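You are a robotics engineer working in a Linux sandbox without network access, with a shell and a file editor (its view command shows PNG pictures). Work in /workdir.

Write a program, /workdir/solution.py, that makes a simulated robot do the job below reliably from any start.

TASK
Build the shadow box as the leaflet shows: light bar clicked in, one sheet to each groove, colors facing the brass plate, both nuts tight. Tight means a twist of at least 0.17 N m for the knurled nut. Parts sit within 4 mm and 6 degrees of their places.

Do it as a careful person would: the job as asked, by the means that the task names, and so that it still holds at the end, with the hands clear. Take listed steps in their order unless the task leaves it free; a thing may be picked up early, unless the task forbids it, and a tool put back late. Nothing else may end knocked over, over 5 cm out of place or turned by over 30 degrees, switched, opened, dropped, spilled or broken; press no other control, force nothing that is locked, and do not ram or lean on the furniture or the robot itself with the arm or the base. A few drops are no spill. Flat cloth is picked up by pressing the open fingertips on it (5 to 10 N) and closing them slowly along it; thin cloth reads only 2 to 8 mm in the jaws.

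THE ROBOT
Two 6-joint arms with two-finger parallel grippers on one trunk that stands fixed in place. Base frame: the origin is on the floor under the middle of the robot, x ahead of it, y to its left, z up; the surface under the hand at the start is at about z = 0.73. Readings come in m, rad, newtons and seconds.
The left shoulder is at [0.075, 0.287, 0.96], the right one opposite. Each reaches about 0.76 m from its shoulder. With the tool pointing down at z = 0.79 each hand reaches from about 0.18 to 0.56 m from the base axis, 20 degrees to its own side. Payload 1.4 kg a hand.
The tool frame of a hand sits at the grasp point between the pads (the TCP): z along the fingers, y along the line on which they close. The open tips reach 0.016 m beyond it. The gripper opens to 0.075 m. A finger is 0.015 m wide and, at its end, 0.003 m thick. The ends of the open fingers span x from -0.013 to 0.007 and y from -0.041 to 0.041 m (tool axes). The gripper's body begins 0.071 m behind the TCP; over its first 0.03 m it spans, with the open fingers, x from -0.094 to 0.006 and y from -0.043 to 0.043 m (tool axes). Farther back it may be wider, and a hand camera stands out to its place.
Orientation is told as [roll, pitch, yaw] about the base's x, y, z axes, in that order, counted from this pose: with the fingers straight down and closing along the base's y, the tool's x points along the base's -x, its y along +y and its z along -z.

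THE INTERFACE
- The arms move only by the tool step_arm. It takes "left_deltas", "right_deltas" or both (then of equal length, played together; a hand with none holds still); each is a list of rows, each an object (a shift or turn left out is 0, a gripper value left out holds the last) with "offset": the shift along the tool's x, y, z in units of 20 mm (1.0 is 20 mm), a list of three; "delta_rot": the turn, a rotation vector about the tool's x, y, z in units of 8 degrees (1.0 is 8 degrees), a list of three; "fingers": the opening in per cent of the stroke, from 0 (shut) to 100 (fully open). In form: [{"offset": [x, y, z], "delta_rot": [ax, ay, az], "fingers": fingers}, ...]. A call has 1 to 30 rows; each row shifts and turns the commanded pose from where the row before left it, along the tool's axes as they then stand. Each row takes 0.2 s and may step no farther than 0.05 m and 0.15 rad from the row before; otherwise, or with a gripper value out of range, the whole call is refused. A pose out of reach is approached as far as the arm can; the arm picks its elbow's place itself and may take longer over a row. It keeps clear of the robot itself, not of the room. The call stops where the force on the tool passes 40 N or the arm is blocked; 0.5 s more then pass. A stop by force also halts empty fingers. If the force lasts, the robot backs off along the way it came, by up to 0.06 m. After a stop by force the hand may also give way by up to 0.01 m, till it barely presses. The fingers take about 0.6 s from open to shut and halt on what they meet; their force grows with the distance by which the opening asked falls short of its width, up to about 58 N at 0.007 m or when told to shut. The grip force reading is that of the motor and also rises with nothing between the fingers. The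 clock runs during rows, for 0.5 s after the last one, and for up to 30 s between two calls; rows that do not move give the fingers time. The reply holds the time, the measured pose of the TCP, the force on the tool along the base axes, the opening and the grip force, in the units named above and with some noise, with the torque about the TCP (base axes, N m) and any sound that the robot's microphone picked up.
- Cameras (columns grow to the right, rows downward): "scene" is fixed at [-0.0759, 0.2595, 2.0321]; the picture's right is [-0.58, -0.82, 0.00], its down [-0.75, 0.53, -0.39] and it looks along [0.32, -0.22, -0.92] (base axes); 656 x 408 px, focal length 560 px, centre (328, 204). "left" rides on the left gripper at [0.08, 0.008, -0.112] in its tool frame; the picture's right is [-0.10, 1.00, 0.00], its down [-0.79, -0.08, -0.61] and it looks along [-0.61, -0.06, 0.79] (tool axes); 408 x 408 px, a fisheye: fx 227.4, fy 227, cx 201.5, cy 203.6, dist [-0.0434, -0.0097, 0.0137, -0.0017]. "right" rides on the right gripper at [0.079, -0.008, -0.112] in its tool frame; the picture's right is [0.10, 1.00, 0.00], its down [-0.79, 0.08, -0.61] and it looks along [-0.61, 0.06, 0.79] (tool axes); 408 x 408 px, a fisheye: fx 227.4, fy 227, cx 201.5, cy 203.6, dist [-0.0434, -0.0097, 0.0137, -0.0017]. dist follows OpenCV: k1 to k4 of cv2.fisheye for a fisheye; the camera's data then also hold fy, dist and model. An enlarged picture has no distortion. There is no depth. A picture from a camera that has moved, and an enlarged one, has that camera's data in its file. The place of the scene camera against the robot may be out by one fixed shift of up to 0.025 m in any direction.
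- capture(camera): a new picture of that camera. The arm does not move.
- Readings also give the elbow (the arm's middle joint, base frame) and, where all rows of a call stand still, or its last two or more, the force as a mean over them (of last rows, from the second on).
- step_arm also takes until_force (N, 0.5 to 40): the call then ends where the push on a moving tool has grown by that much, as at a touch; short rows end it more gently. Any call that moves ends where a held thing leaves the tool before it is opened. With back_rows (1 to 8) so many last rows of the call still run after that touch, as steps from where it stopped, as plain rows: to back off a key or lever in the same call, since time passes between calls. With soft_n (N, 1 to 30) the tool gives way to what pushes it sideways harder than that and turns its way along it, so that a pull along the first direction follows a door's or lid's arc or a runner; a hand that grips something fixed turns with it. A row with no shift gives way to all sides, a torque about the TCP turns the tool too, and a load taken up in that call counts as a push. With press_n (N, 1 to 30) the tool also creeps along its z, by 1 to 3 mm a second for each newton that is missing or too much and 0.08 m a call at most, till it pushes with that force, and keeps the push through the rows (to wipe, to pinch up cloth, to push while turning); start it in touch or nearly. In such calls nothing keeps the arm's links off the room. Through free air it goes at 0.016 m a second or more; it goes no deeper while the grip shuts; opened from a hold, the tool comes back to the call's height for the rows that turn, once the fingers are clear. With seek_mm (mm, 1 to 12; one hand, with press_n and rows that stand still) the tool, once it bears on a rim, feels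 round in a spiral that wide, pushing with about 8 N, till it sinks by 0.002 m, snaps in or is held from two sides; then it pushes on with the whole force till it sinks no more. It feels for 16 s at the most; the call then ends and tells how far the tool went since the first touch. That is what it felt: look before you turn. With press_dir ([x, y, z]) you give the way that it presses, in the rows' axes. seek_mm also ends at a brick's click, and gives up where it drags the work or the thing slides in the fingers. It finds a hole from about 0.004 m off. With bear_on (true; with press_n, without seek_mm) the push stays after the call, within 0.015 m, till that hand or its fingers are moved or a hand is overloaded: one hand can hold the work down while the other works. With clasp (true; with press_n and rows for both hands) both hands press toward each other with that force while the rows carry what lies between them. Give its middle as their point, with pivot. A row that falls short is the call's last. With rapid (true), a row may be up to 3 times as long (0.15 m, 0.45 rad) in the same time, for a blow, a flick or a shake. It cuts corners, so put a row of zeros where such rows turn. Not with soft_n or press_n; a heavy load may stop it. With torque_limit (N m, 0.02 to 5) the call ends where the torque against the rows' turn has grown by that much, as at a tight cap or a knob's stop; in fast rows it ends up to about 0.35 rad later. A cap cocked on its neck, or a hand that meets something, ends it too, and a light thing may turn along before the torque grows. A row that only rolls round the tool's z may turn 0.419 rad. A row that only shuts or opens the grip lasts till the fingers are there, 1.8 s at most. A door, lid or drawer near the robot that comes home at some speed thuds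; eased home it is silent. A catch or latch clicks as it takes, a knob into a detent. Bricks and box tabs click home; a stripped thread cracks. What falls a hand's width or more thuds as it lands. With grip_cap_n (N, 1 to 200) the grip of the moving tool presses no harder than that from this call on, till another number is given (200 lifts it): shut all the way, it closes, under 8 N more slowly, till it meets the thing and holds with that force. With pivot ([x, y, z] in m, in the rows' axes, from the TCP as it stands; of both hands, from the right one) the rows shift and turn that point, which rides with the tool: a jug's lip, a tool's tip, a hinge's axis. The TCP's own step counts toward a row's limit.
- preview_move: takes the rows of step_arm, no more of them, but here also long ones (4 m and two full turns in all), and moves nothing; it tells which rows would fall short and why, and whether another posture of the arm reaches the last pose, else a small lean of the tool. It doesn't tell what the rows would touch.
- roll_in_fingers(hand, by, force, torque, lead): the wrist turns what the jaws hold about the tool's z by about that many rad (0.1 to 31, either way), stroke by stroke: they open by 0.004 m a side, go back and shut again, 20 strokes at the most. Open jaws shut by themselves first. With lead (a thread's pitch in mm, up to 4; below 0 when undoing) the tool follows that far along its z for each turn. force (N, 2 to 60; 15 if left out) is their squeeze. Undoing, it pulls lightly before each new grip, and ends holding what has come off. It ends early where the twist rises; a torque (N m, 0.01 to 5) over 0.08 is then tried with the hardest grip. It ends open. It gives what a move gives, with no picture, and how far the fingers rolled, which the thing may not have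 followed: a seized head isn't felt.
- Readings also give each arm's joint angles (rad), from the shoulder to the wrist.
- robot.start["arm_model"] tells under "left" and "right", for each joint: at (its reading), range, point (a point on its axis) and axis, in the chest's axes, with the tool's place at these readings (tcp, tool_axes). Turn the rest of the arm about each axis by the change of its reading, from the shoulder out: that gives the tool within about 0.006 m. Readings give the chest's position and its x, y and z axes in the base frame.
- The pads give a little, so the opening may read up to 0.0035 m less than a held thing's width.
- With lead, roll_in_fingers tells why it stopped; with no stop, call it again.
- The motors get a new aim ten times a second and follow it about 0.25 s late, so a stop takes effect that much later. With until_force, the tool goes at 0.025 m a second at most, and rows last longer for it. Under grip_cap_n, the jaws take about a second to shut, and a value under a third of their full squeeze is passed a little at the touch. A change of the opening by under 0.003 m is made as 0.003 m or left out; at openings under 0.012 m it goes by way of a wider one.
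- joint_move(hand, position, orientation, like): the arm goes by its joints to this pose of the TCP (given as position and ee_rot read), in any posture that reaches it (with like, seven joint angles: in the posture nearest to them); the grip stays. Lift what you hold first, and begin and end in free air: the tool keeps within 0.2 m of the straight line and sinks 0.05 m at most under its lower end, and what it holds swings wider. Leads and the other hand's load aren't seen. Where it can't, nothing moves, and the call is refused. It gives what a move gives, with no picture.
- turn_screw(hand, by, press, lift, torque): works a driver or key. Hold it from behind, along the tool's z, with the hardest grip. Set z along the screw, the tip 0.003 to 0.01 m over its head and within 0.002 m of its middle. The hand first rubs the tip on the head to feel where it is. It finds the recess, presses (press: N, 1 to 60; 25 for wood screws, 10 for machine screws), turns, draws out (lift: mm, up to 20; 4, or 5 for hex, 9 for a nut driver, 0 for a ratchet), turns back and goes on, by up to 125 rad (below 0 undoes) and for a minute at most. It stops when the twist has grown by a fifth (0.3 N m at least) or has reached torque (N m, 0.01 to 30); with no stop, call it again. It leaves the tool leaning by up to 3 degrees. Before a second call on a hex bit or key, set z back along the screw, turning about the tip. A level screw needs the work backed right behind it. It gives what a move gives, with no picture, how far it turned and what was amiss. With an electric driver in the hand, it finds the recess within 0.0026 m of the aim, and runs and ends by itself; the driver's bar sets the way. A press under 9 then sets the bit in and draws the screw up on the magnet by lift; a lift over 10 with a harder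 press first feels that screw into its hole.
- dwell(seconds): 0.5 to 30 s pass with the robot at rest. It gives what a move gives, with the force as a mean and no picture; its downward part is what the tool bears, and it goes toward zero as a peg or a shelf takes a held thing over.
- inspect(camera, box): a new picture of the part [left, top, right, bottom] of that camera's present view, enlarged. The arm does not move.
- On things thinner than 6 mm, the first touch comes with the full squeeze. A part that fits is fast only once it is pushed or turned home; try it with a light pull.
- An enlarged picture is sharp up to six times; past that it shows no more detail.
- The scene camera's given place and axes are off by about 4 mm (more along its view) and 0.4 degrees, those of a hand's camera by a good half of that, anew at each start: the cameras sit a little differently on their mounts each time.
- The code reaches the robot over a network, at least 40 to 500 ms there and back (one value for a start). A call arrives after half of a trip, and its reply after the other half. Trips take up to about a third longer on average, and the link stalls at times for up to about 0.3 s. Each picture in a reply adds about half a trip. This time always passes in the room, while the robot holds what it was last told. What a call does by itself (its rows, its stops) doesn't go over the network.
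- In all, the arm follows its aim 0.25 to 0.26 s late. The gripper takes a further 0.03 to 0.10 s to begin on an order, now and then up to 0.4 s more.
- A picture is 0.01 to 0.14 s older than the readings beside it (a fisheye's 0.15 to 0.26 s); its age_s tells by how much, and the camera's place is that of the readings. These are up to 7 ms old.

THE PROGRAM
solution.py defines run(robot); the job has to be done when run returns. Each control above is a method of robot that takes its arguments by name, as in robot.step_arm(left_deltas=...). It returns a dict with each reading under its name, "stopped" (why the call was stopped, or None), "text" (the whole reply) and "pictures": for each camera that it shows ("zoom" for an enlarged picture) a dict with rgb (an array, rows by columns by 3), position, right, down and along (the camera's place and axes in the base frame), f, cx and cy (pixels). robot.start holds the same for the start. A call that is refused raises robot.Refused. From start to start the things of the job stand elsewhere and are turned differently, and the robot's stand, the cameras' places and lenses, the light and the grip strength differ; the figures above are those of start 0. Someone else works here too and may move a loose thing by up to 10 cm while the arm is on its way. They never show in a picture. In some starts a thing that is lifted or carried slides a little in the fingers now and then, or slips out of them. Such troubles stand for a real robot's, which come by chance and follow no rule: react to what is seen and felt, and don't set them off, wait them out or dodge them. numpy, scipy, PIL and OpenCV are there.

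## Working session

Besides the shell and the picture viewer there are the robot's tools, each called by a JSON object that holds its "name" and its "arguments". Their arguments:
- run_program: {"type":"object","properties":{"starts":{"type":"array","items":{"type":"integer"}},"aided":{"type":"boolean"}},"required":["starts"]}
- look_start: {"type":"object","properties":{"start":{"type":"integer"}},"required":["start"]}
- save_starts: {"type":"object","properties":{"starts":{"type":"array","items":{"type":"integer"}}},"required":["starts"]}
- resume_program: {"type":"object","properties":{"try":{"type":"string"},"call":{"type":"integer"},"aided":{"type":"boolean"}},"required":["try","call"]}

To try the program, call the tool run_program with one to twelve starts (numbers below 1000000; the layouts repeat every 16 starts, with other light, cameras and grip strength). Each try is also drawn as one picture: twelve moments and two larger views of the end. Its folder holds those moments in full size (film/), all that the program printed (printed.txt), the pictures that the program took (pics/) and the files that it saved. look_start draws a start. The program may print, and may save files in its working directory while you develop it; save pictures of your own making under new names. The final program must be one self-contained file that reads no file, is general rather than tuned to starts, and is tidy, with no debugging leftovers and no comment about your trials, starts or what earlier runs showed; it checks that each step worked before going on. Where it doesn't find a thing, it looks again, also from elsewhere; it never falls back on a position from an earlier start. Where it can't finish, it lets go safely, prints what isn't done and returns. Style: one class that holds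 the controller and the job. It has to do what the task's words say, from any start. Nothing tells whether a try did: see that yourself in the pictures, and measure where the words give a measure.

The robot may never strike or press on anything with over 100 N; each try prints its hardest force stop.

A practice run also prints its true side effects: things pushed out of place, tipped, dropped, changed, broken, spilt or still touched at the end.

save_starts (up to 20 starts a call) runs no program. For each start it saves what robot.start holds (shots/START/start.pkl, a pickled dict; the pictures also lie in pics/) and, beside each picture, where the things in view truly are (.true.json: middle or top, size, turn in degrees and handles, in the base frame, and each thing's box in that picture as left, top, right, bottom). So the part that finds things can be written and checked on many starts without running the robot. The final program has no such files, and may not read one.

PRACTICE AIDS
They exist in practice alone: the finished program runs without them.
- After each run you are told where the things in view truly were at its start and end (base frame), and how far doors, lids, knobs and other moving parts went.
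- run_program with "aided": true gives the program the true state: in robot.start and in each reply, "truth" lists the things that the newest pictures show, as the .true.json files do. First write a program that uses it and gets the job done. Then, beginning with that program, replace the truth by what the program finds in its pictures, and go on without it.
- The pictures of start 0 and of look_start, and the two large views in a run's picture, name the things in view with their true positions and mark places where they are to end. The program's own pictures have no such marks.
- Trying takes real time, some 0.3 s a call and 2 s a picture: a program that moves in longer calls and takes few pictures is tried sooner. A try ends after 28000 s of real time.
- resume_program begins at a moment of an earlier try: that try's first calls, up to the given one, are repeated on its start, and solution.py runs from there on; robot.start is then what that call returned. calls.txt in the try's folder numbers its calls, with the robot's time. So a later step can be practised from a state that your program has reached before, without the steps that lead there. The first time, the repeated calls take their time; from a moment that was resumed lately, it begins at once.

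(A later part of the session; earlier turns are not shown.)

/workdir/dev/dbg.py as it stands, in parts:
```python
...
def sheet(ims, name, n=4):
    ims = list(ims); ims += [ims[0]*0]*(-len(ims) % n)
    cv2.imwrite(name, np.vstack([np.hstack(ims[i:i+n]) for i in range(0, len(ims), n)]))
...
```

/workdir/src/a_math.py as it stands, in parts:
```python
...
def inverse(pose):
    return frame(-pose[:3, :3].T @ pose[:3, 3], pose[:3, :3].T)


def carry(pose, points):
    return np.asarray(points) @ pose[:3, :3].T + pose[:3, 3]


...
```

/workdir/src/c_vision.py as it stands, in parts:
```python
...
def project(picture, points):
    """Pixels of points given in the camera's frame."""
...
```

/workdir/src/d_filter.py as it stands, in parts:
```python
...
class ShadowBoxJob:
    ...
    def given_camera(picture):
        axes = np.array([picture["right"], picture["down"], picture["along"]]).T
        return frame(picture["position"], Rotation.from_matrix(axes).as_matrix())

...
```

View /workdir/tmp/m.png

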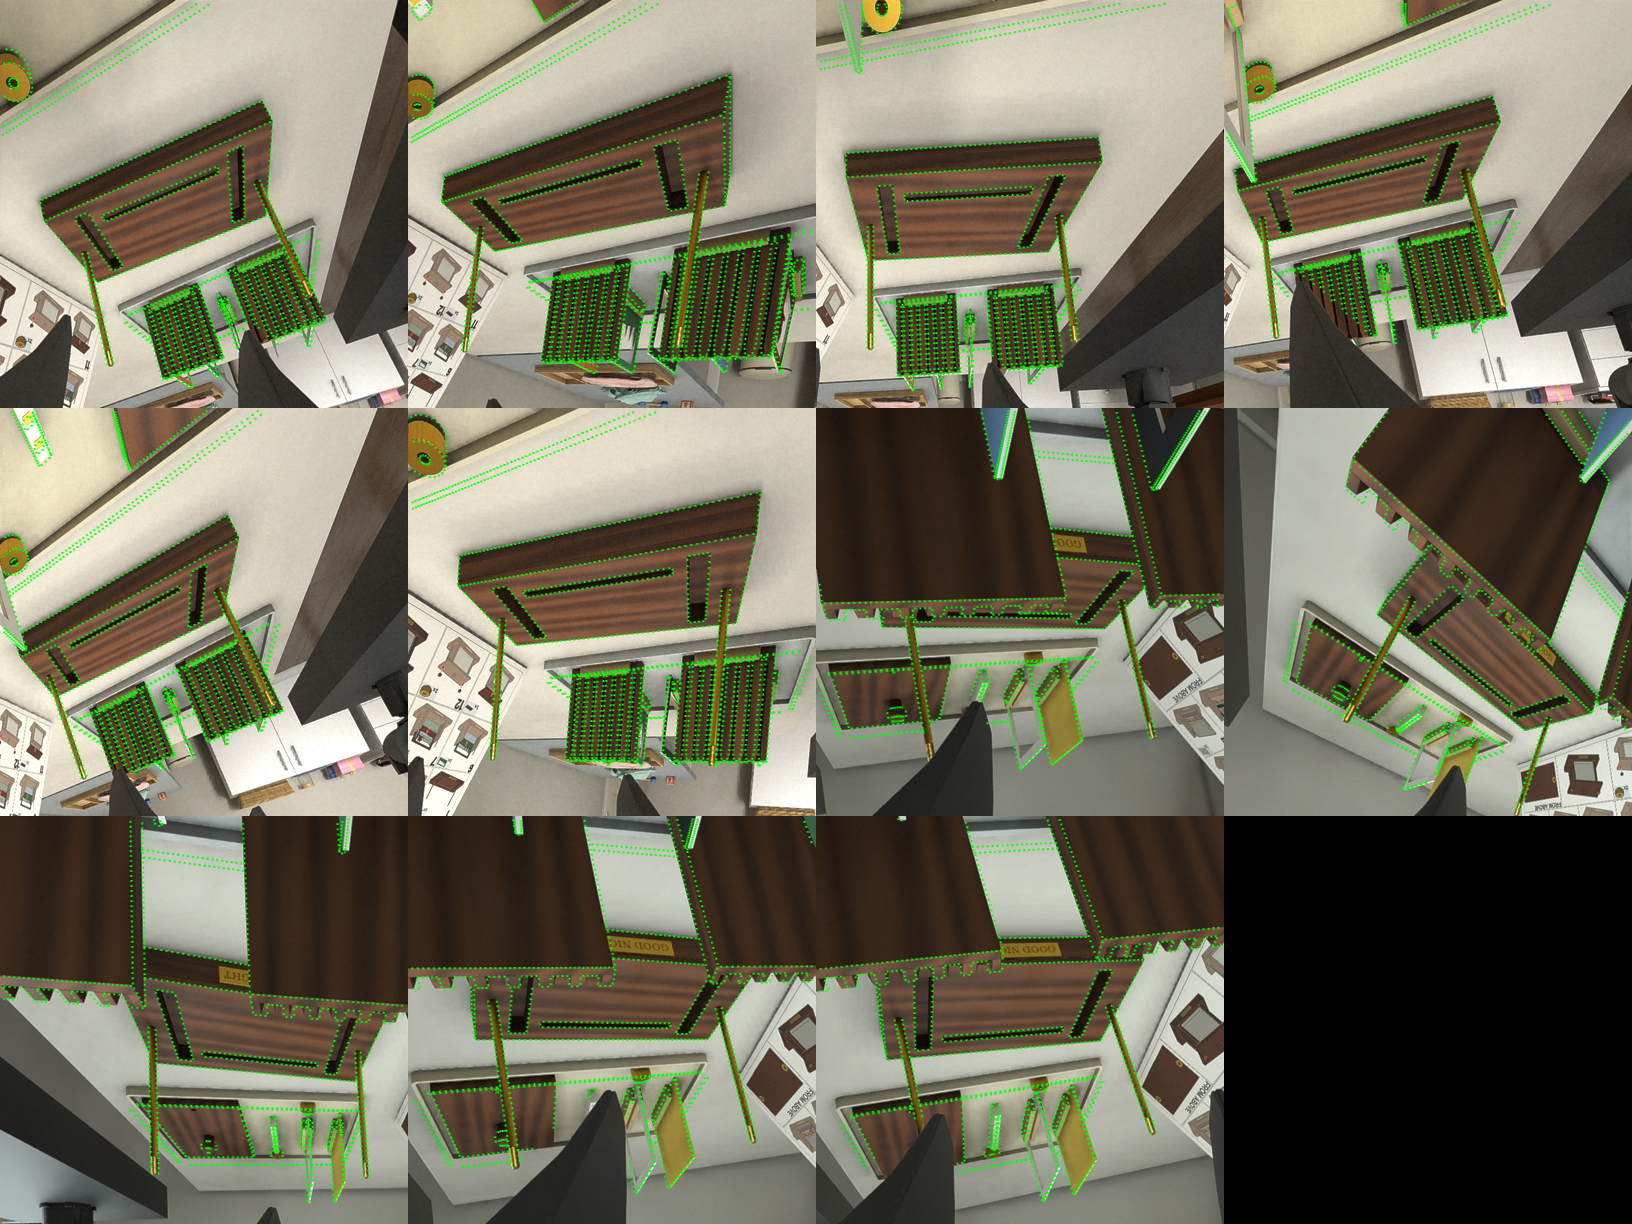

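View /workdir/start0/pics/000_scene.png

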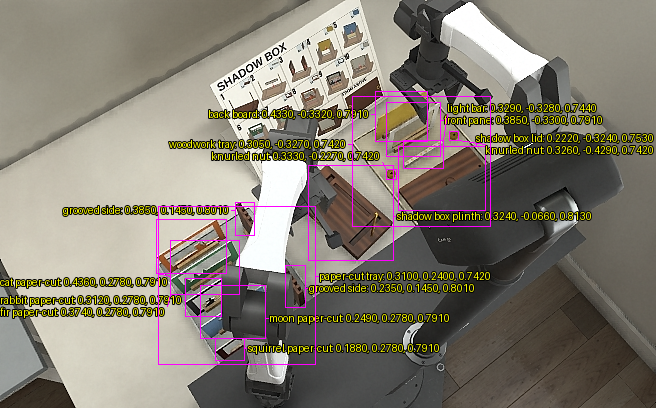

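```bash
cd /workdir; python3 - <<'E'
import json,cv2,numpy as np
names=set()
ims=[]
for s in range(16):
    T=json.load(open(f'shots/{s}/pics/000_scene.true.json'))['things']
    names|={(t['name'],tuple(t['size'])) for t in T}
    im=cv2.imread(f'shots/{s}/pics/000_scene.png');ims.append(im)
print(sorted(names))
print(json.load(open('shots/14/pics/000_scene.true.json')))
E
cat dev/e4.py dev/e5.py; head -c 5000 runs/008_start14/log.txt; cat runs/008_start14/printed.txt | head -50
```

```text
[('back board', (0.153, 0.002, 0.112)), ('cat paper-cut', (0.153, 0.002, 0.112)), ('fir paper-cut', (0.153, 0.002, 0.112)), ('front pane', (0.153, 0.002, 0.112)), ('grooved side', (0.014, 0.1, 0.132)), ('knurled nut', (0.023, 0.023, 0.014)), ('light bar', (0.12, 0.009, 0.019)), ('moon paper-cut', (0.153, 0.002, 0.112)), ('paper-cut tray', (0.26, 0.32, 0.025)), ('rabbit paper-cut', (0.153, 0.002, 0.112)), ('shadow box lid', (0.224, 0.124, 0.036)), ('shadow box plinth', (0.224, 0.124, 0.167)), ('squirrel paper-cut', (0.153, 0.002, 0.112)), ('woodwork tray', (0.26, 0.32, 0.025))]
{'time_s': 0.0, 'things': [{'name': 'shadow box plinth', 'centre': [0.379, -0.006, 0.813], 'size': [0.224, 0.124, 0.167], 'yaw': 175.0, 'tilt': 0, 'foot_top_z': [0.73, 0.897], 'box': [270, 145, 356, 299]}, {'name': 'grooved side', 'centre': [0.284, 0.189, 0.801], 'size': [0.014, 0.1, 0.132], 'yaw': -89.0, 'tilt': 0, 'foot_top_z': [0.735, 0.867], 'box': [192, 259, 227, 339]}, {'name': 'grooved side', 'centre': [0.434, 0.192, 0.801], 'size': [0.014, 0.1, 0.132], 'yaw': -89.0, 'tilt': 0, 'foot_top_z': [0.735, 0.867], 'box': [177, 184, 211, 259]}, {'name': 'rabbit paper-cut', 'centre': [0.359, 0.323, 0.791], 'size': [0.153, 0.002, 0.112], 'yaw': -89.0, 'tilt': 2, 'foot_top_z': [0.735, 0.847], 'box': [82, 256, 179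, 302]}, {'name': 'cat paper-cut', 'centre': [0.483, 0.326, 0.791], 'size': [0.153, 0.002, 0.112], 'yaw': -89.0, 'tilt': 2, 'foot_top_z': [0.735, 0.847], 'box': [93, 217, 168, 238]}, {'name': 'squirrel paper-cut', 'centre': [0.235, 0.32, 0.791], 'size': [0.153, 0.002, 0.112], 'yaw': -89.0, 'tilt': 3, 'foot_top_z': [0.735, 0.847], 'box': [110, 329, 192, 370]}, {'name': 'fir paper-cut', 'centre': [0.421, 0.324, 0.791], 'size': [0.153, 0.002, 0.112], 'yaw': -89.0, 'tilt': 2, 'foot_top_z': [0.735, 0.847], 'box': [85, 222, 173, 270]}, {'name': 'moon paper-cut', 'centre': [0.296, 0.322, 0.791], 'size': [0.153, 0.002, 0.112], 'yaw': -89.0, 'tilt': 1, 'foot_top_z': [0.735, 0.847], 'box': [92, 293, 185, 332]}, {'name': 'front pane', 'centre': [0.433, -0.289, 0.791], 'size': [0.153, 0.002, 0.112], 'yaw': -90.0, 'tilt': 1, 'foot_top_z': [0.735, 0.847], 'box': [409, 137, 497, 186]}, {'name': 'back board', 'centre': [0.483, -0.289, 0.791], 'size': [0.153, 0.002, 0.112], 'yaw': -90.0, 'tilt': 1, 'foot_top_z': [0.735, 0.847], 'box': [401, 120, 472, 164]}, {'name': 'shadow box lid', 'centre': [0.271, -0.289, 0.753], 'size': [0.224, 0.124, 0.036], 'yaw': -90.0, 'tilt': 0, 'foot_top_z': [0.735, 0.771], 'box': [407, 206, 548, 299]}, {'name': 'light bar', 'centre': [0.378, -0.289, 0.744], 'size': [0.12, 0.009, 0.019], 'yaw': -90.0, 'tilt': 0, 'foot_top_z': [0.735, 0.754], 'box': [425, 188, 488, 210]}, {'name': 'knurled nut', 'centre': [0.43, -0.178, 0.742], 'size': [0.023, 0.023, 0.014], 'yaw': 145.0, 'tilt': 0, 'foot_top_z': [0.735, 0.749], 'box': [386, 182, 398, 195]}, {'name': 'knurled nut', 'centre': [0.378, -0.39, 0.742], 'size': [0.023, 0.023, 0.014], 'yaw': 90.0, 'tilt': 0, 'foot_top_z': [0.735, 0.749], 'box': [499, 181, 513, 193]}, {'name': 'woodwork tray', 'centre': [0.354, -0.289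, 0.742], 'size': [0.26, 0.32, 0.025], 'yaw': -90.0, 'tilt': 0, 'foot_top_z': [0.73, 0.755], 'box': [371, 131, 558, 310]}, {'name': 'paper-cut tray', 'centre': [0.357, 0.285, 0.742], 'size': [0.26, 0.32, 0.025], 'yaw': -89.0, 'tilt': 0, 'foot_top_z': [0.73, 0.755], 'box': [82, 189, 247, 389]}]}
def run(robot):
    b=B(robot);rng=np.random.default_rng(1);D=[]
    for h,s in(('left',1),('right',-1)):
        b.go(h,[0.3,0.33*s,1.0],ori(0,-10))
    for h,s in(('right',-1),):
        p0=np.array([.33,-.1,.95]);Ra=ori(90,-20)
        b.go(h,p0,Ra)
        for k in range(70):
            a=[.001,.003,.008][k%3] if k<45 else .0007
            p,R=b.cmd[h]
            p=p+rng.normal(size=3)*a-(p-p0)*.1;R=rotv(rng.normal(size=3)*a*3)@R
            b.go(h,p,R)
            m1=b.pose(h);q1=b.r[h+'_joint angles']
            if k%2: b.r=robot.dwell(seconds=.5)
            D.append((ik(h,p,R),ik(h,*m1),q1,ik(h,*b.pose(h)),b.r[h+'_joint angles'],m1[0]-p,b.r[h+'_force']))
        b.go(h,[0.3,0.33*s,1.0],ori(0,-10))
    pickle.dump(D,open('fr.pkl','wb'))
    # turn the plinth by its near rod
    h='right'
    T={}
    for t in robot.start['truth']: T.setdefault(t['name'],t)
    pl=T['shadow box plinth'];c=np.array(pl['centre']);ax=rz(np.radians(pl['yaw']))[:,0]
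    rod=c+ax*.099*(1 if ax[0]<0 else -1);rod[2]=.85
    R=ori(30,0)
    b.go(h,rod+[0,0,.09],R);b.shot(h)
    b.go(h,rod,R,step=.015);b.shot(h)
    b.grip(h,0);b.shot(h)
    ctr=c-(rod-c)*.45;ctr[2]=rod[2]
    for a in range(10,61,10):
        Q=rz(np.radians(a));b.go(h,ctr+Q@(rod-ctr),Q@R,step=.008,rs=.05)
        say([t for t in robot.capture(camera=h)['truth'] if 'plinth' in t['name']])
    b.go(h,b.cmd[h][0]+[-.05,0.02,0],b.cmd[h][1],step=.008)
    say([t for t in robot.capture(camera=h)['truth'] if 'plinth' in t['name']])
    b.grip(h,75)
    b.go(h,b.cmd[h][0]+[0,0,.1],b.cmd[h][1])
    b.save()
def run(robot):
    b=B(robot);rng=np.random.default_rng(1);D=[]
    for h,s in(('left',1),('right',-1)):
        b.go(h,[0.3,0.33*s,1.0],ori(0,-10))
    h='right'
    p0=np.array([.33,-.1,.95]);Ra=ori(90,-20)
    b.go(h,p0,Ra);q0=ik(h,p0,Ra)
    bv=np.array([.008,.016,.014,.011,.010,.011])
    modes={'none':[0],
      'a':[(-1)**k*a for k,a in enumerate(np.linspace(2.,.5,10))]+[0],
      'b':[(-1)**k*a for k,a in enumerate(np.linspace(1.4,.5,7)) for _ in(0,1)]+[0],
      'c':[(-1)**k*a for k,a in enumerate(np.linspace(1.3,.7,10))]+[0],
      'd':[(-1)**k*a for k,a in enumerate(np.linspace(3,.5,16))]+[0]}
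    for k in range(14):
        for m,seq in modes.items():
            q=ik(h,p0+rng.normal(size=3)*.005,rotv(rng.normal(size=3)*.02)@Ra)
            play(b,h,[q]+[q+a*bv for a in seq])
            D.append((m,q,ik(h,*b.pose(h)),b.pose(h)[0]-fk(h,q)[0]))
    R=[]
    for a in list(np.arange(0,.05,.004))+list(np.arange(.05,-.03,-.004)):
        play(b,h,[q0+a*np.array([1,1,-1,1,1,1])]);R.append((a,ik(h,*b.pose(h))-q0,b.r[h+'_force']))
    pickle.dump((D,R),open('fr.pkl','wb'))
left t 1.6 p [0.3013 0.33   0.9997] err mm [ 1.3  0.  -0.3] deg [0.51 0.6  0.26] F [1.6, -0.3, 0.9] T [0.01, -0.03, 0.02] q [-0.11, -0.091, 0.0, 1.819, 1.251, 1.562, -0.106] None 1.2s
right t 2.9 p [ 0.3002 -0.3297  1.0001] err mm [0.2 0.3 0.1] deg [-0.51  0.49 -0.2 ] F [2.6, 1.5, 1.6] T [-0.03, 0.0, 0.01] q [-0.112, -0.098, 0.0, 1.824, 1.251, 1.56, -0.106] None 0.9s
right t 6.4 p [ 0.3279 -0.1032  0.9513] err mm [-2.1 -3.2  1.3] deg [-0.29  0.27 -0.58] F [-1.5, -1.8, -0.8] T [-0.06, 0.03, -0.02] q [0.595, 0.147, 0.0, 1.766, 1.03, 1.288, -0.934] None 2.5s
```

View /workdir/tmp/scenes0.png

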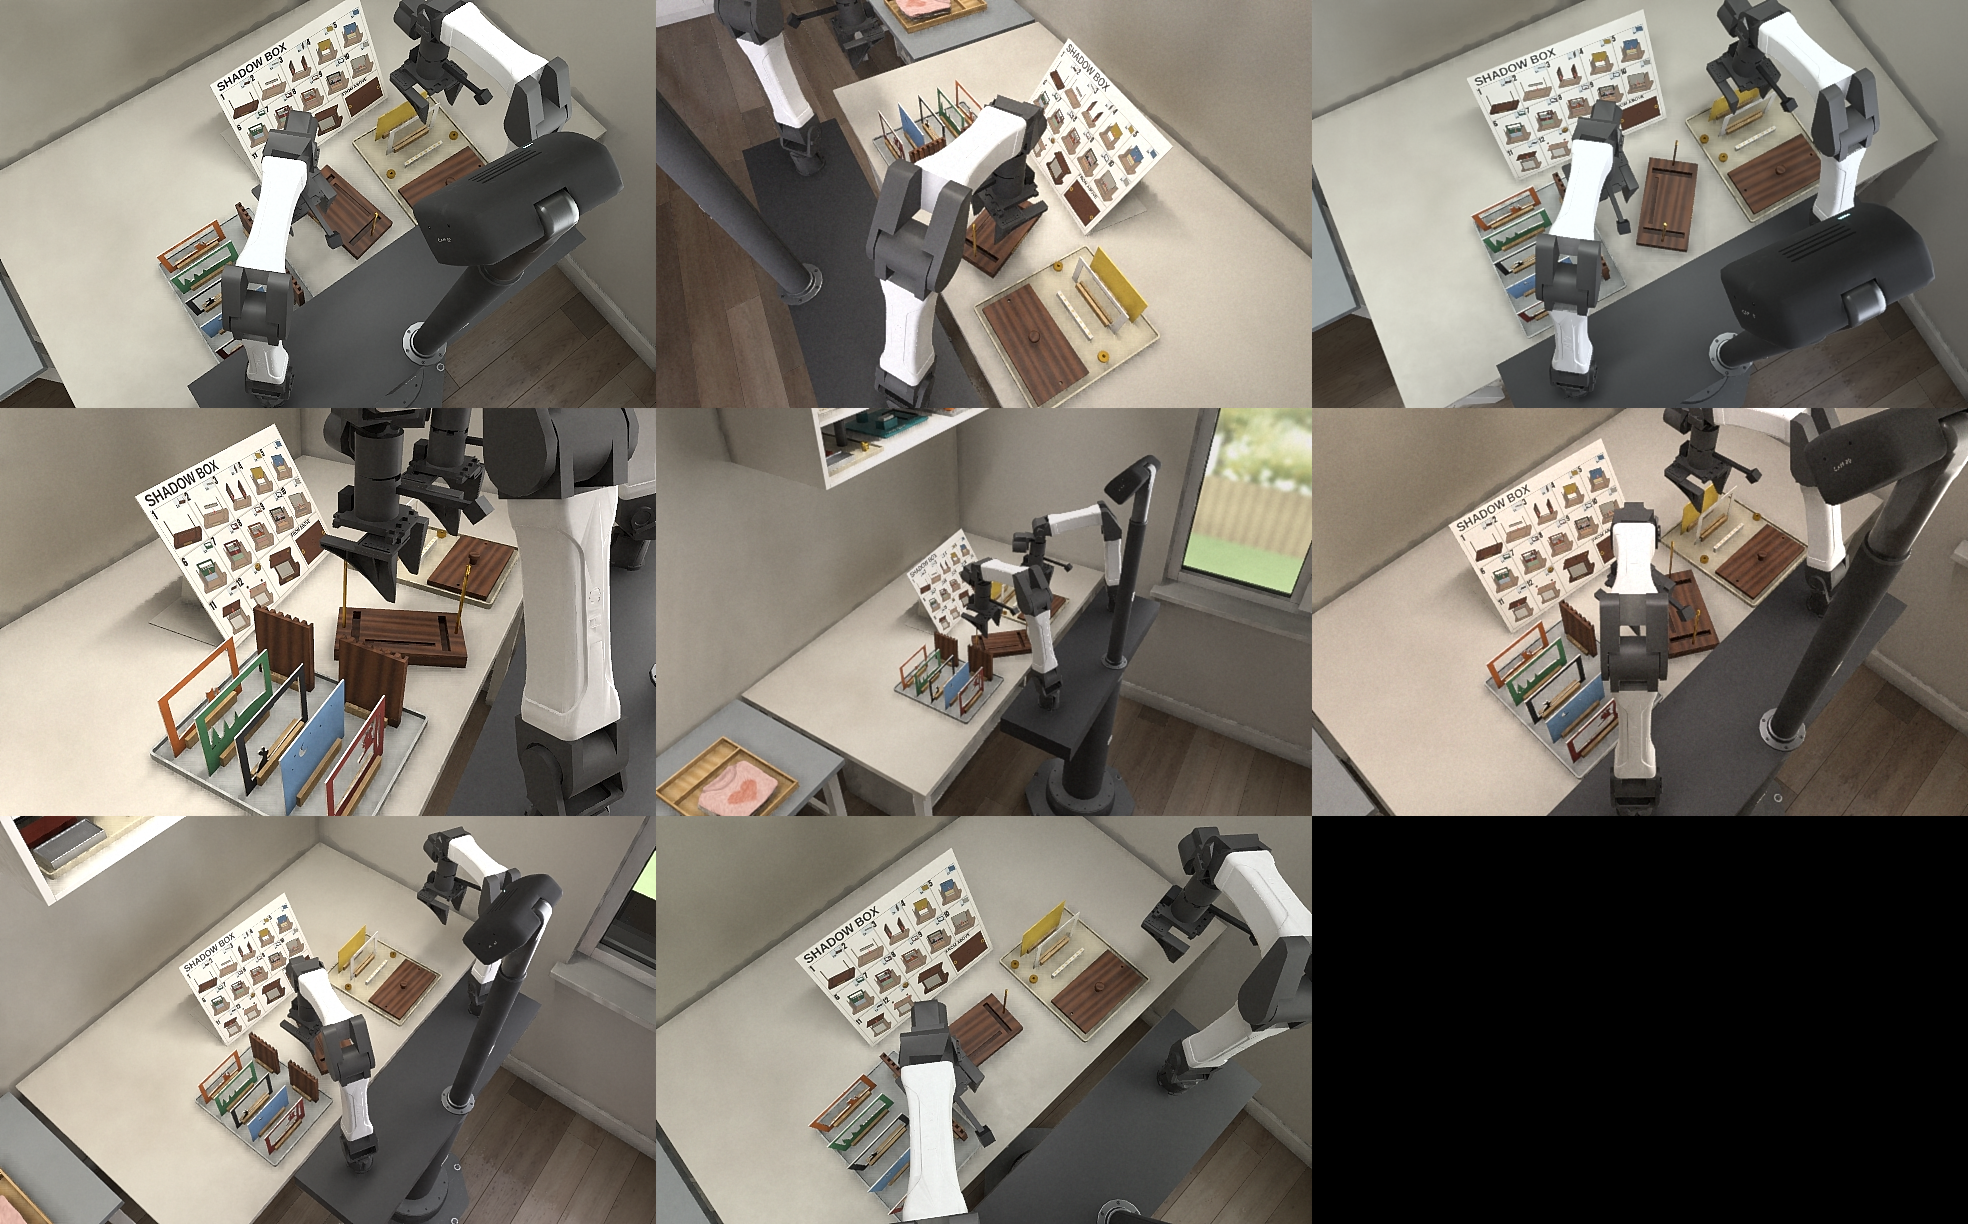

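```bash
cd /workdir; python3 - <<'E'
import pickle,numpy as np
np.set_printoptions(precision=1,suppress=True,linewidth=200)
D,R=pickle.load(open('runs/008_start14/fr.pkl','rb'))
for a,q,f in R: print('%5.1f'%(a*1e3),q*1e3*np.array([1,1,-1,1,1,1]),f)
D=pickle.load(open('runs/007_start14/fr.pkl','rb'))
for i in range(1,40):
    d=D[i];p=D[i-1]
    print((d[0]-p[0])*1e3,'\tmoved',(d[1]-p[3])*1e3,'\tcmd-read',(d[0]-d[1])*1e3,'\tcreep',(d[3]-d[1])*1e3)
E
```

```text
  0.0 [9.9 9.7 6.3 3.6 6.3 7.2] [0.9, 2.2, 0.7]
  4.0 [10.6 11.2  7.8  5.1  6.4  9.3] [0.7, 1.7, -0.1]
  8.0 [12.2 11.9  7.8  4.6  6.3  8.9] [-0.6, -0.3, -0.9]
 12.0 [15.2 11.5  8.  10.8  9.8  9.3] [-1.0, -1.5, -1.0]
 16.0 [15.5 11.7  8.2 10.8  9.8  9.6] [0.4, -0.6, -0.8]
 20.0 [18.6 11.5  7.7 11.6 10.2 10.4] [-0.7, -0.5, -0.9]
 24.0 [25.3 16.2 13.7 20.7 18.2 19.5] [0.0, 0.0, -0.1]
 28.0 [27.2 17.1 15.  23.9 19.9 18.7] [-1.2, -2.4, -1.4]
 32.0 [28.4 17.9 16.4 24.9 22.  24.5] [-2.8, -2.4, -0.5]
 36.0 [33.  22.6 19.8 29.4 26.3 26.6] [-1.3, -1.0, -0.9]
 40.0 [40.1 28.9 25.5 34.5 34.4 36.9] [-2.6, -1.2, -1.3]
 44.0 [40.5 29.9 29.4 37.3 34.5 37.3] [-1.9, -0.9, -1.1]
 48.0 [45.3 37.1 35.8 44.3 39.8 40.2] [-0.6, -1.7, 0.1]
 50.0 [45.1 37.5 36.2 44.4 39.8 40. ] [-1.4, -0.1, -0.1]
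 46.0 [45.3 37.6 36.8 44.8 39.8 40.2] [-1.0, -1.9, -0.9]
 42.0 [43.3 36.8 36.5 44.6 37.9 38.4] [-0.4, -0.1, -0.5]
 38.0 [40.2 37.5 37.7 44.7 37.  37.4] [0.2, -0.2, -0.3]
 34.0 [40.  37.3 37.5 44.7 37.  37.2] [0.5, -0.1, 0.1]
 30.0 [34.3 37.4 37.9 37.2 31.6 34.5] [0.1, 0.8, 0.2]
 26.0 [32.7 36.9 36.9 36.3 31.9 33. ] [0.9, 1.7, 1.2]
 22.0 [28.4 35.4 34.3 32.4 25.5 24.7] [1.4, 0.7, 0.0]
 18.0 [23.9 33.8 27.1 28.3 20.6 23.8] [1.8, 1.0, 0.9]
 14.0 [23.2 30.5 26.9 26.5 21.9 17.7] [2.0, 2.8, 1.1]
 10.0 [16.9 24.7 22.2 20.3 15.9 16.3] [2.1, 2.3, 0.8]
  6.0 [13.1 23.1 19.9 17.4 12.7 10.4] [1.6, 1.8, 0.4]
  2.0 [11.2 13.6  7.8  9.1 10.6  6.3] [0.2, 0.3, -1.0]
 -2.0 [ 5.4 12.1  4.8  6.8  5.   4.8] [0.5, 0.3, -0.1]
 -6.0 [ 2.6  4.3 -3.7 -3.7  0.8 -3.7] [-0.5, -0.3, -0.1]
-10.0 [-3.2  4.2 -2.5 -2.1 -5.6 -6.4] [0.8, 0.9, 0.8]
-14.0 [-3.5  0.6 -5.  -8.3 -4.2 -5.6] [1.0, 1.6, 1.8]
-18.0 [ -9.9  -1.9  -5.8  -8.8 -12.5  -8. ] [0.8, 1.4, 0.2]
-22.0 [-16.3 -13.1 -19.5 -17.6 -15.7 -14. ] [1.9, 2.4, 1.2]
-26.0 [-16.8 -11.8 -18.3 -16.  -15.6 -15. ] [1.0, 1.8, 0.2]
[ 5.7 -3.  -0.5  1.8 -2.1  1.3] 	moved [ 4.3  0.8 -1.1 -1.1 -0.1 -2.1] 	cmd-read [ 1.3  5.  -6.3  0.  -5.1 -5. ] 	creep [-0.7 -0.6  0.5 -0.6 -1.9  1.5]
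[ -0.1 -27.2  49.  -31.9 -10.7   9.7] 	moved [  2.2  -5.3  33.9 -24.9 -10.1   1.9] 	cmd-read [ -0.3 -16.3   8.3  -6.4  -3.7   1.3] 	creep [0. 0. 0. 0. 0. 0.]
[-1.7  2.7 -4.5  6.8 -2.5 -4.5] 	moved [-2.1 -5.5  0.4  0.6 -0.4 -3.5] 	cmd-read [ 0.1 -8.   3.3 -0.2 -5.7  0.4] 	creep [ 1.2  0.1 -0.1  0.5 -0.4  1. ]
[ -0.5 -31.3  36.   -0.    1.5  -2.9] 	moved [ -1.5 -29.4  31.2   0.9  -0.7  -2.2] 	cmd-read [ -0.  -10.    8.1  -1.6  -3.2  -1.3] 	creep [0. 0. 0. 0. 0. 0.]
[-80.6  40.5 -31.4   7.1 -67.3 -90.1] 	moved [-70.   20.2 -12.9   2.1 -58.8 -78.3] 	cmd-read [-10.6  10.3 -10.4   3.4 -11.7 -13.1] 	creep [-0.3  0.7 -0.4 -0.2 -0.1 -0.3]
[ 1.5 -7.4  5.9 -3.1  2.2  3.4] 	moved [-2.4 -0.1  0.1  0.9 -0.4 -2.5] 	cmd-read [-6.4  2.4 -4.2 -0.4 -9.  -6.9] 	creep [0. 0. 0. 0. 0. 0.]
[-3.5 -5.1  5.3 -0.8 -0.7  1.3] 	moved [-2.  -1.2  1.4 -0.9  0.5 -2.6] 	cmd-read [ -7.8  -1.5  -0.3  -0.3 -10.2  -3. ] 	creep [0. 0. 0. 0. 0. 0.]
[ 20.4  48.3 -70.6  36.   13.7  32.5] 	moved [  8.8  41.6 -63.1  32.5  -1.4  19.2] 	cmd-read [ 3.8  5.1 -7.8  3.3  4.9 10.2] 	creep [0. 0. 0. 0. 0. 0.]
[-0.3 -3.7  0.2  0.2  2.1  0.3] 	moved [-0.7 -2.2  0.6 -3.7  0.5  7.5] 	cmd-read [ 4.2  3.7 -8.2  7.1  6.5  3. ] 	creep [-0.7  0.   0.3 -0.1 -0.1 -0.7]
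[ 8.8  7.1  2.3 -6.7  9.7 12.1] 	moved [ 5.   2.5 -2.6  1.9  3.5  3.2] 	cmd-read [ 8.6  8.2 -3.7 -1.3 12.8 12.6] 	creep [0. 0. 0. 0. 0. 0.]
[  4.5  41.7   1.5 -26.8 -18.4  15.8] 	moved [  8.5  41.8   1.9 -19.2  -2.7  17.7] 	cmd-read [ 4.6  8.  -4.1 -8.9 -2.9 10.8] 	creep [ 0.  -0.1 -0.3  0.4  0.   0. ]
[ 3.2 -8.1  3.  -0.1 -0.5  8.4] 	moved [ 3.7 -1.5  1.6 -9.3  1.5 12.9] 	cmd-read [ 4.1  1.5 -2.4 -0.1 -4.9  6.3] 	creep [0. 0. 0. 0. 0. 0.]
[  1.  -22.3  12.6  -7.5   8.3  11.2] 	moved [ 2.1 -4.9 -0.1  0.3  0.1  8. ] 	cmd-read [  3.  -15.9  10.3  -7.9   3.2   9.4] 	creep [ 0.   0.1  0.3 -0.4  0.   0. ]
[  0.3  44.1 -38.2   6.8  -7.5 -10.4] 	moved [  2.4  13.  -15.7   0.4  -0.7  -0.8] 	cmd-read [  0.9  15.2 -12.5  -1.1  -3.5  -0.2] 	creep [0. 0. 0. 0. 0. 0.]
[-0.7 -0.8 -4.5  6.1  0.   6.5] 	moved [-1.2  6.1 -7.7  4.5  0.4  1.7] 	cmd-read [ 1.4  8.3 -9.3  0.5 -3.9  4.6] 	creep [ 0.2  0.2 -0.2 -0.1  0.   0.3]
[  1.6  -8.8  23.  -18.5  -0.5  -6.6] 	moved [ -0.6  -0.2   6.4 -12.6  -1.3  -5.1] 	cmd-read [ 3.3 -0.4  7.5 -5.3 -3.1  2.8] 	creep [0. 0. 0. 0. 0. 0.]
[ 17.7 -31.4  -4.4  -5.9  14.   55.7] 	moved [ 19.1 -15.3  -3.3  -1.7   4.9  48.3] 	cmd-read [  1.9 -16.5   6.4  -9.5   6.   10.2] 	creep [-0.8 -1.   1.5 -1.5 -1.7 -0.5]
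[-4.3  1.1 -0.6  1.2 -1.5 -7.1] 	moved [-1.6 -0.8  0.6 -0.8  0.7  0.8] 	cmd-read [ -0.1 -13.6   3.7  -6.1   5.5   2.8] 	creep [0. 0. 0. 0. 0. 0.]
[ -0.2 -11.4  21.  -17.4   0.1  -6.8] 	moved [  1.7  -9.9  12.  -11.5   2.1  -0.9] 	cmd-read [ -2.  -15.   12.7 -12.    3.5  -3.1] 	creep [-0.9 -3.2  5.7 -4.8  0.5  0.9]
[-71.3  65.9  -4.3  -1.9 -52.3 -40.8] 	moved [-71.3  44.    2.5 -10.1 -40.5 -42.6] 	cmd-read [-1.2 10.1  0.3  1.  -8.8 -2.1] 	creep [0. 0. 0. 0. 0. 0.]
[  8.2 -10.4   6.    1.6   2.9   6.7] 	moved [ 2.3  3.7  1.6 -0.7 -4.5  0.2] 	cmd-read [ 4.7 -4.   4.7  3.3 -1.4  4.4] 	creep [ 0.   0.1  0.3 -0.4  0.   0. ]
[ 11.3 -10.2   4.6  -0.5  11.2  19.7] 	moved [10.2 -0.9  0.8  0.8  7.5 16.1] 	cmd-read [  5.8 -13.5   8.2   2.4   2.3   7.9] 	creep [0. 0. 0. 0. 0. 0.]
[-35.8 -27.   64.2 -43.  -35.5 -31.2] 	moved [-30.1 -21.4  60.3 -31.  -31.2 -23.7] 	cmd-read [  0.1 -19.1  12.1  -9.7  -2.    0.4] 	creep [-0.3 -0.5  1.1 -1.3  0.3  1.9]
[ 2.2 -4.1 -5.3  7.  -0.5  6.4] 	moved [ 1.3 -3.4 -0.1  0.8 -0.3 -1.6] 	cmd-read [  1.3 -19.4   5.8  -2.1  -2.4   6.5] 	creep [0. 0. 0. 0. 0. 0.]
[  0.5   7.7  -8.7   8.5   6.2 -16.9] 	moved [ -0.9   0.    0.5   0.7   0.5 -10.3] 	cmd-read [  2.8 -11.7  -3.3   5.7   3.2  -0.1] 	creep [-0.6 -0.8  0.9 -1.1 -1.7 -0.3]
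[ 16.6  -3.6  64.2 -52.1  -6.4  25.9] 	moved [ 14.5   1.5  44.  -32.4  -0.5  16.9] 	cmd-read [  5.4 -16.1  16.  -12.9  -1.    9.2] 	creep [0. 0. 0. 0. 0. 0.]
[  1.9  -1.7 -17.1  22.2  -4.4   2.2] 	moved [ 9.3 -5.5  2.7  2.6  1.2  8.7] 	cmd-read [ -2.  -12.3  -3.9   6.6  -6.6   2.7] 	creep [-0.1  0.3 -0.4  0.1 -0.  -0.2]
[ 3.5 -9.2 -2.6 10.1 -0.4  2.3] 	moved [ 1.  -8.5 -0.3 11.1 -0.7  1. ] 	cmd-read [  0.7 -13.3  -5.8   5.4  -6.3   4.2] 	creep [0. 0. 0. 0. 0. 0.]
[48.7 -0.9  3.3 18.8 18.8 15.8] 	moved [45.5 -3.3 -1.4 20.1  8.7 14. ] 	cmd-read [  3.9 -10.9  -1.1   4.1   3.8   6. ] 	creep [ 0.4 -0.2  0.2 -0.2  0.1  0.5]
[ -7.1   2.1 -11.4   8.1  -9.1  -2.7] 	moved [-3.   1.5 -2.4 11.8 -3.1 -1. ] 	cmd-read [ -0.7 -10.2 -10.2   0.6  -2.4   3.9] 	creep [0. 0. 0. 0. 0. 0.]
[ 3.  -3.2  9.9 -7.4 -0.3 -8.8] 	moved [-0.8 -1.7  1.9 -2.1 -0.  -5.7] 	cmd-read [  3.1 -11.7  -2.3  -4.8  -2.6   0.8] 	creep [ 0.7 -0.   0.  -0.3  0.1  0.7]
[-60.5  30.9 -56.4  96.7  13.3 -72.3] 	moved [-54.3   4.3 -45.9  86.7   1.8 -67.6] 	cmd-read [ -3.8  14.8 -12.8   5.6   8.7  -4.6] 	creep [0. 0. 0. 0. 0. 0.]
[ -0.4  -3.5 -14.7  13.1  -3.9  -1.4] 	moved [ -2.3   2.4 -19.7  19.5   1.1  -0.8] 	cmd-read [-1.9  8.9 -7.8 -0.8  3.7 -5.1] 	creep [-0.5  1.  -1.3  1.3 -0.2 -2.7]
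[  2.2 -15.9  26.1 -28.4 -10.2   6.2] 	moved [  1.5  -0.4  14.  -26.9  -2.3   1.6] 	cmd-read [-0.8 -7.6  5.5 -3.6 -3.9  2.2] 	creep [0. 0. 0. 0. 0. 0.]
[ -9.2   5.8 -11.4   1.6  15.2  19.1] 	moved [-7.2 -0.4  1.  -1.8  4.7 12. ] 	cmd-read [-2.8 -1.3 -6.9 -0.1  6.6  9.2] 	creep [-0.4  0.1 -0.6  0.6 -0.  -0.4]
[ 6.  -0.4 -8.3  6.4  0.6  4. ] 	moved [ 2.6  2.4 -7.2  5.3 -0.2  6. ] 	cmd-read [ 1.  -4.2 -7.5  0.3  7.5  7.6] 	creep [0. 0. 0. 0. 0. 0.]
[10.5 -7.5  6.8 -9.  10.2  5.2] 	moved [ 6.  -2.   2.6 -5.1  6.   4.1] 	cmd-read [ 5.4 -9.7 -3.3 -3.6 11.7  8.7] 	creep [ 0.3  0.1 -0.2 -0.1  0.   0.3]
[ -0.5 -62.7  54.8 -24.8   2.3  51.9] 	moved [  3.1 -55.3  37.5 -16.9   4.6  52.6] 	cmd-read [  1.5 -17.3  14.1 -11.4   9.4   7.8] 	creep [0. 0. 0. 0. 0. 0.]
[ 4.1  5.3 -7.2 -4.1  0.1  8.1] 	moved [  1.   -5.    6.5 -12.5   0.8   7.2] 	cmd-read [ 4.6 -7.1  0.5 -3.   8.6  8.6] 	creep [ 1.3  0.9 -0.8  0.7  1.8  1.1]
```

```bash
cd /workdir; cat > tmp/s1.py <<'E'
import pickle,json
exec(''.join(open(f).read() for f in['src/a_math.py','src/b_shapes.py','src/c_vision.py','src/d_filter.py','dev/dbg.py']))
ims=[]
for s in (1,4,6,7):
    P=pickle.load(open(f'shots/{s}/start.pkl','rb'))['pictures']['scene']
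    C=inverse(ShadowBoxJob.given_camera(P))
    im=cv2.resize(P['rgb'][...,::-1],None,fx=1.5,fy=1.5,interpolation=cv2.INTER_CUBIC)
    def L(a,b,c):
        p=project(P,carry(C,np.linspace(a,b,30)))*1.5
        cv2.polylines(im,[p.astype(np.int32)],False,c,1)
    for x,c in((.10,(0,0,255)),(.15,(0,255,0))): L([x,-.45,.893],[x,.45,.893],c)
    for y in(-.4,.4): L([-.1,y,.893],[.15,y,.893],(255,0,0))
    T={t['name']:t for t in json.load(open(f'shots/{s}/pics/000_scene.true.json'))['things']}
    tx=T['paper-cut tray']['centre'][0]
    L([tx-.19,-.8,.73],[tx-.19,.8,.73],(0,255,255))
    ims.append(im)
sheet(ims,'tmp/m.png',2)
E
python3 tmp/s1.py
```

```text
(no output)
```

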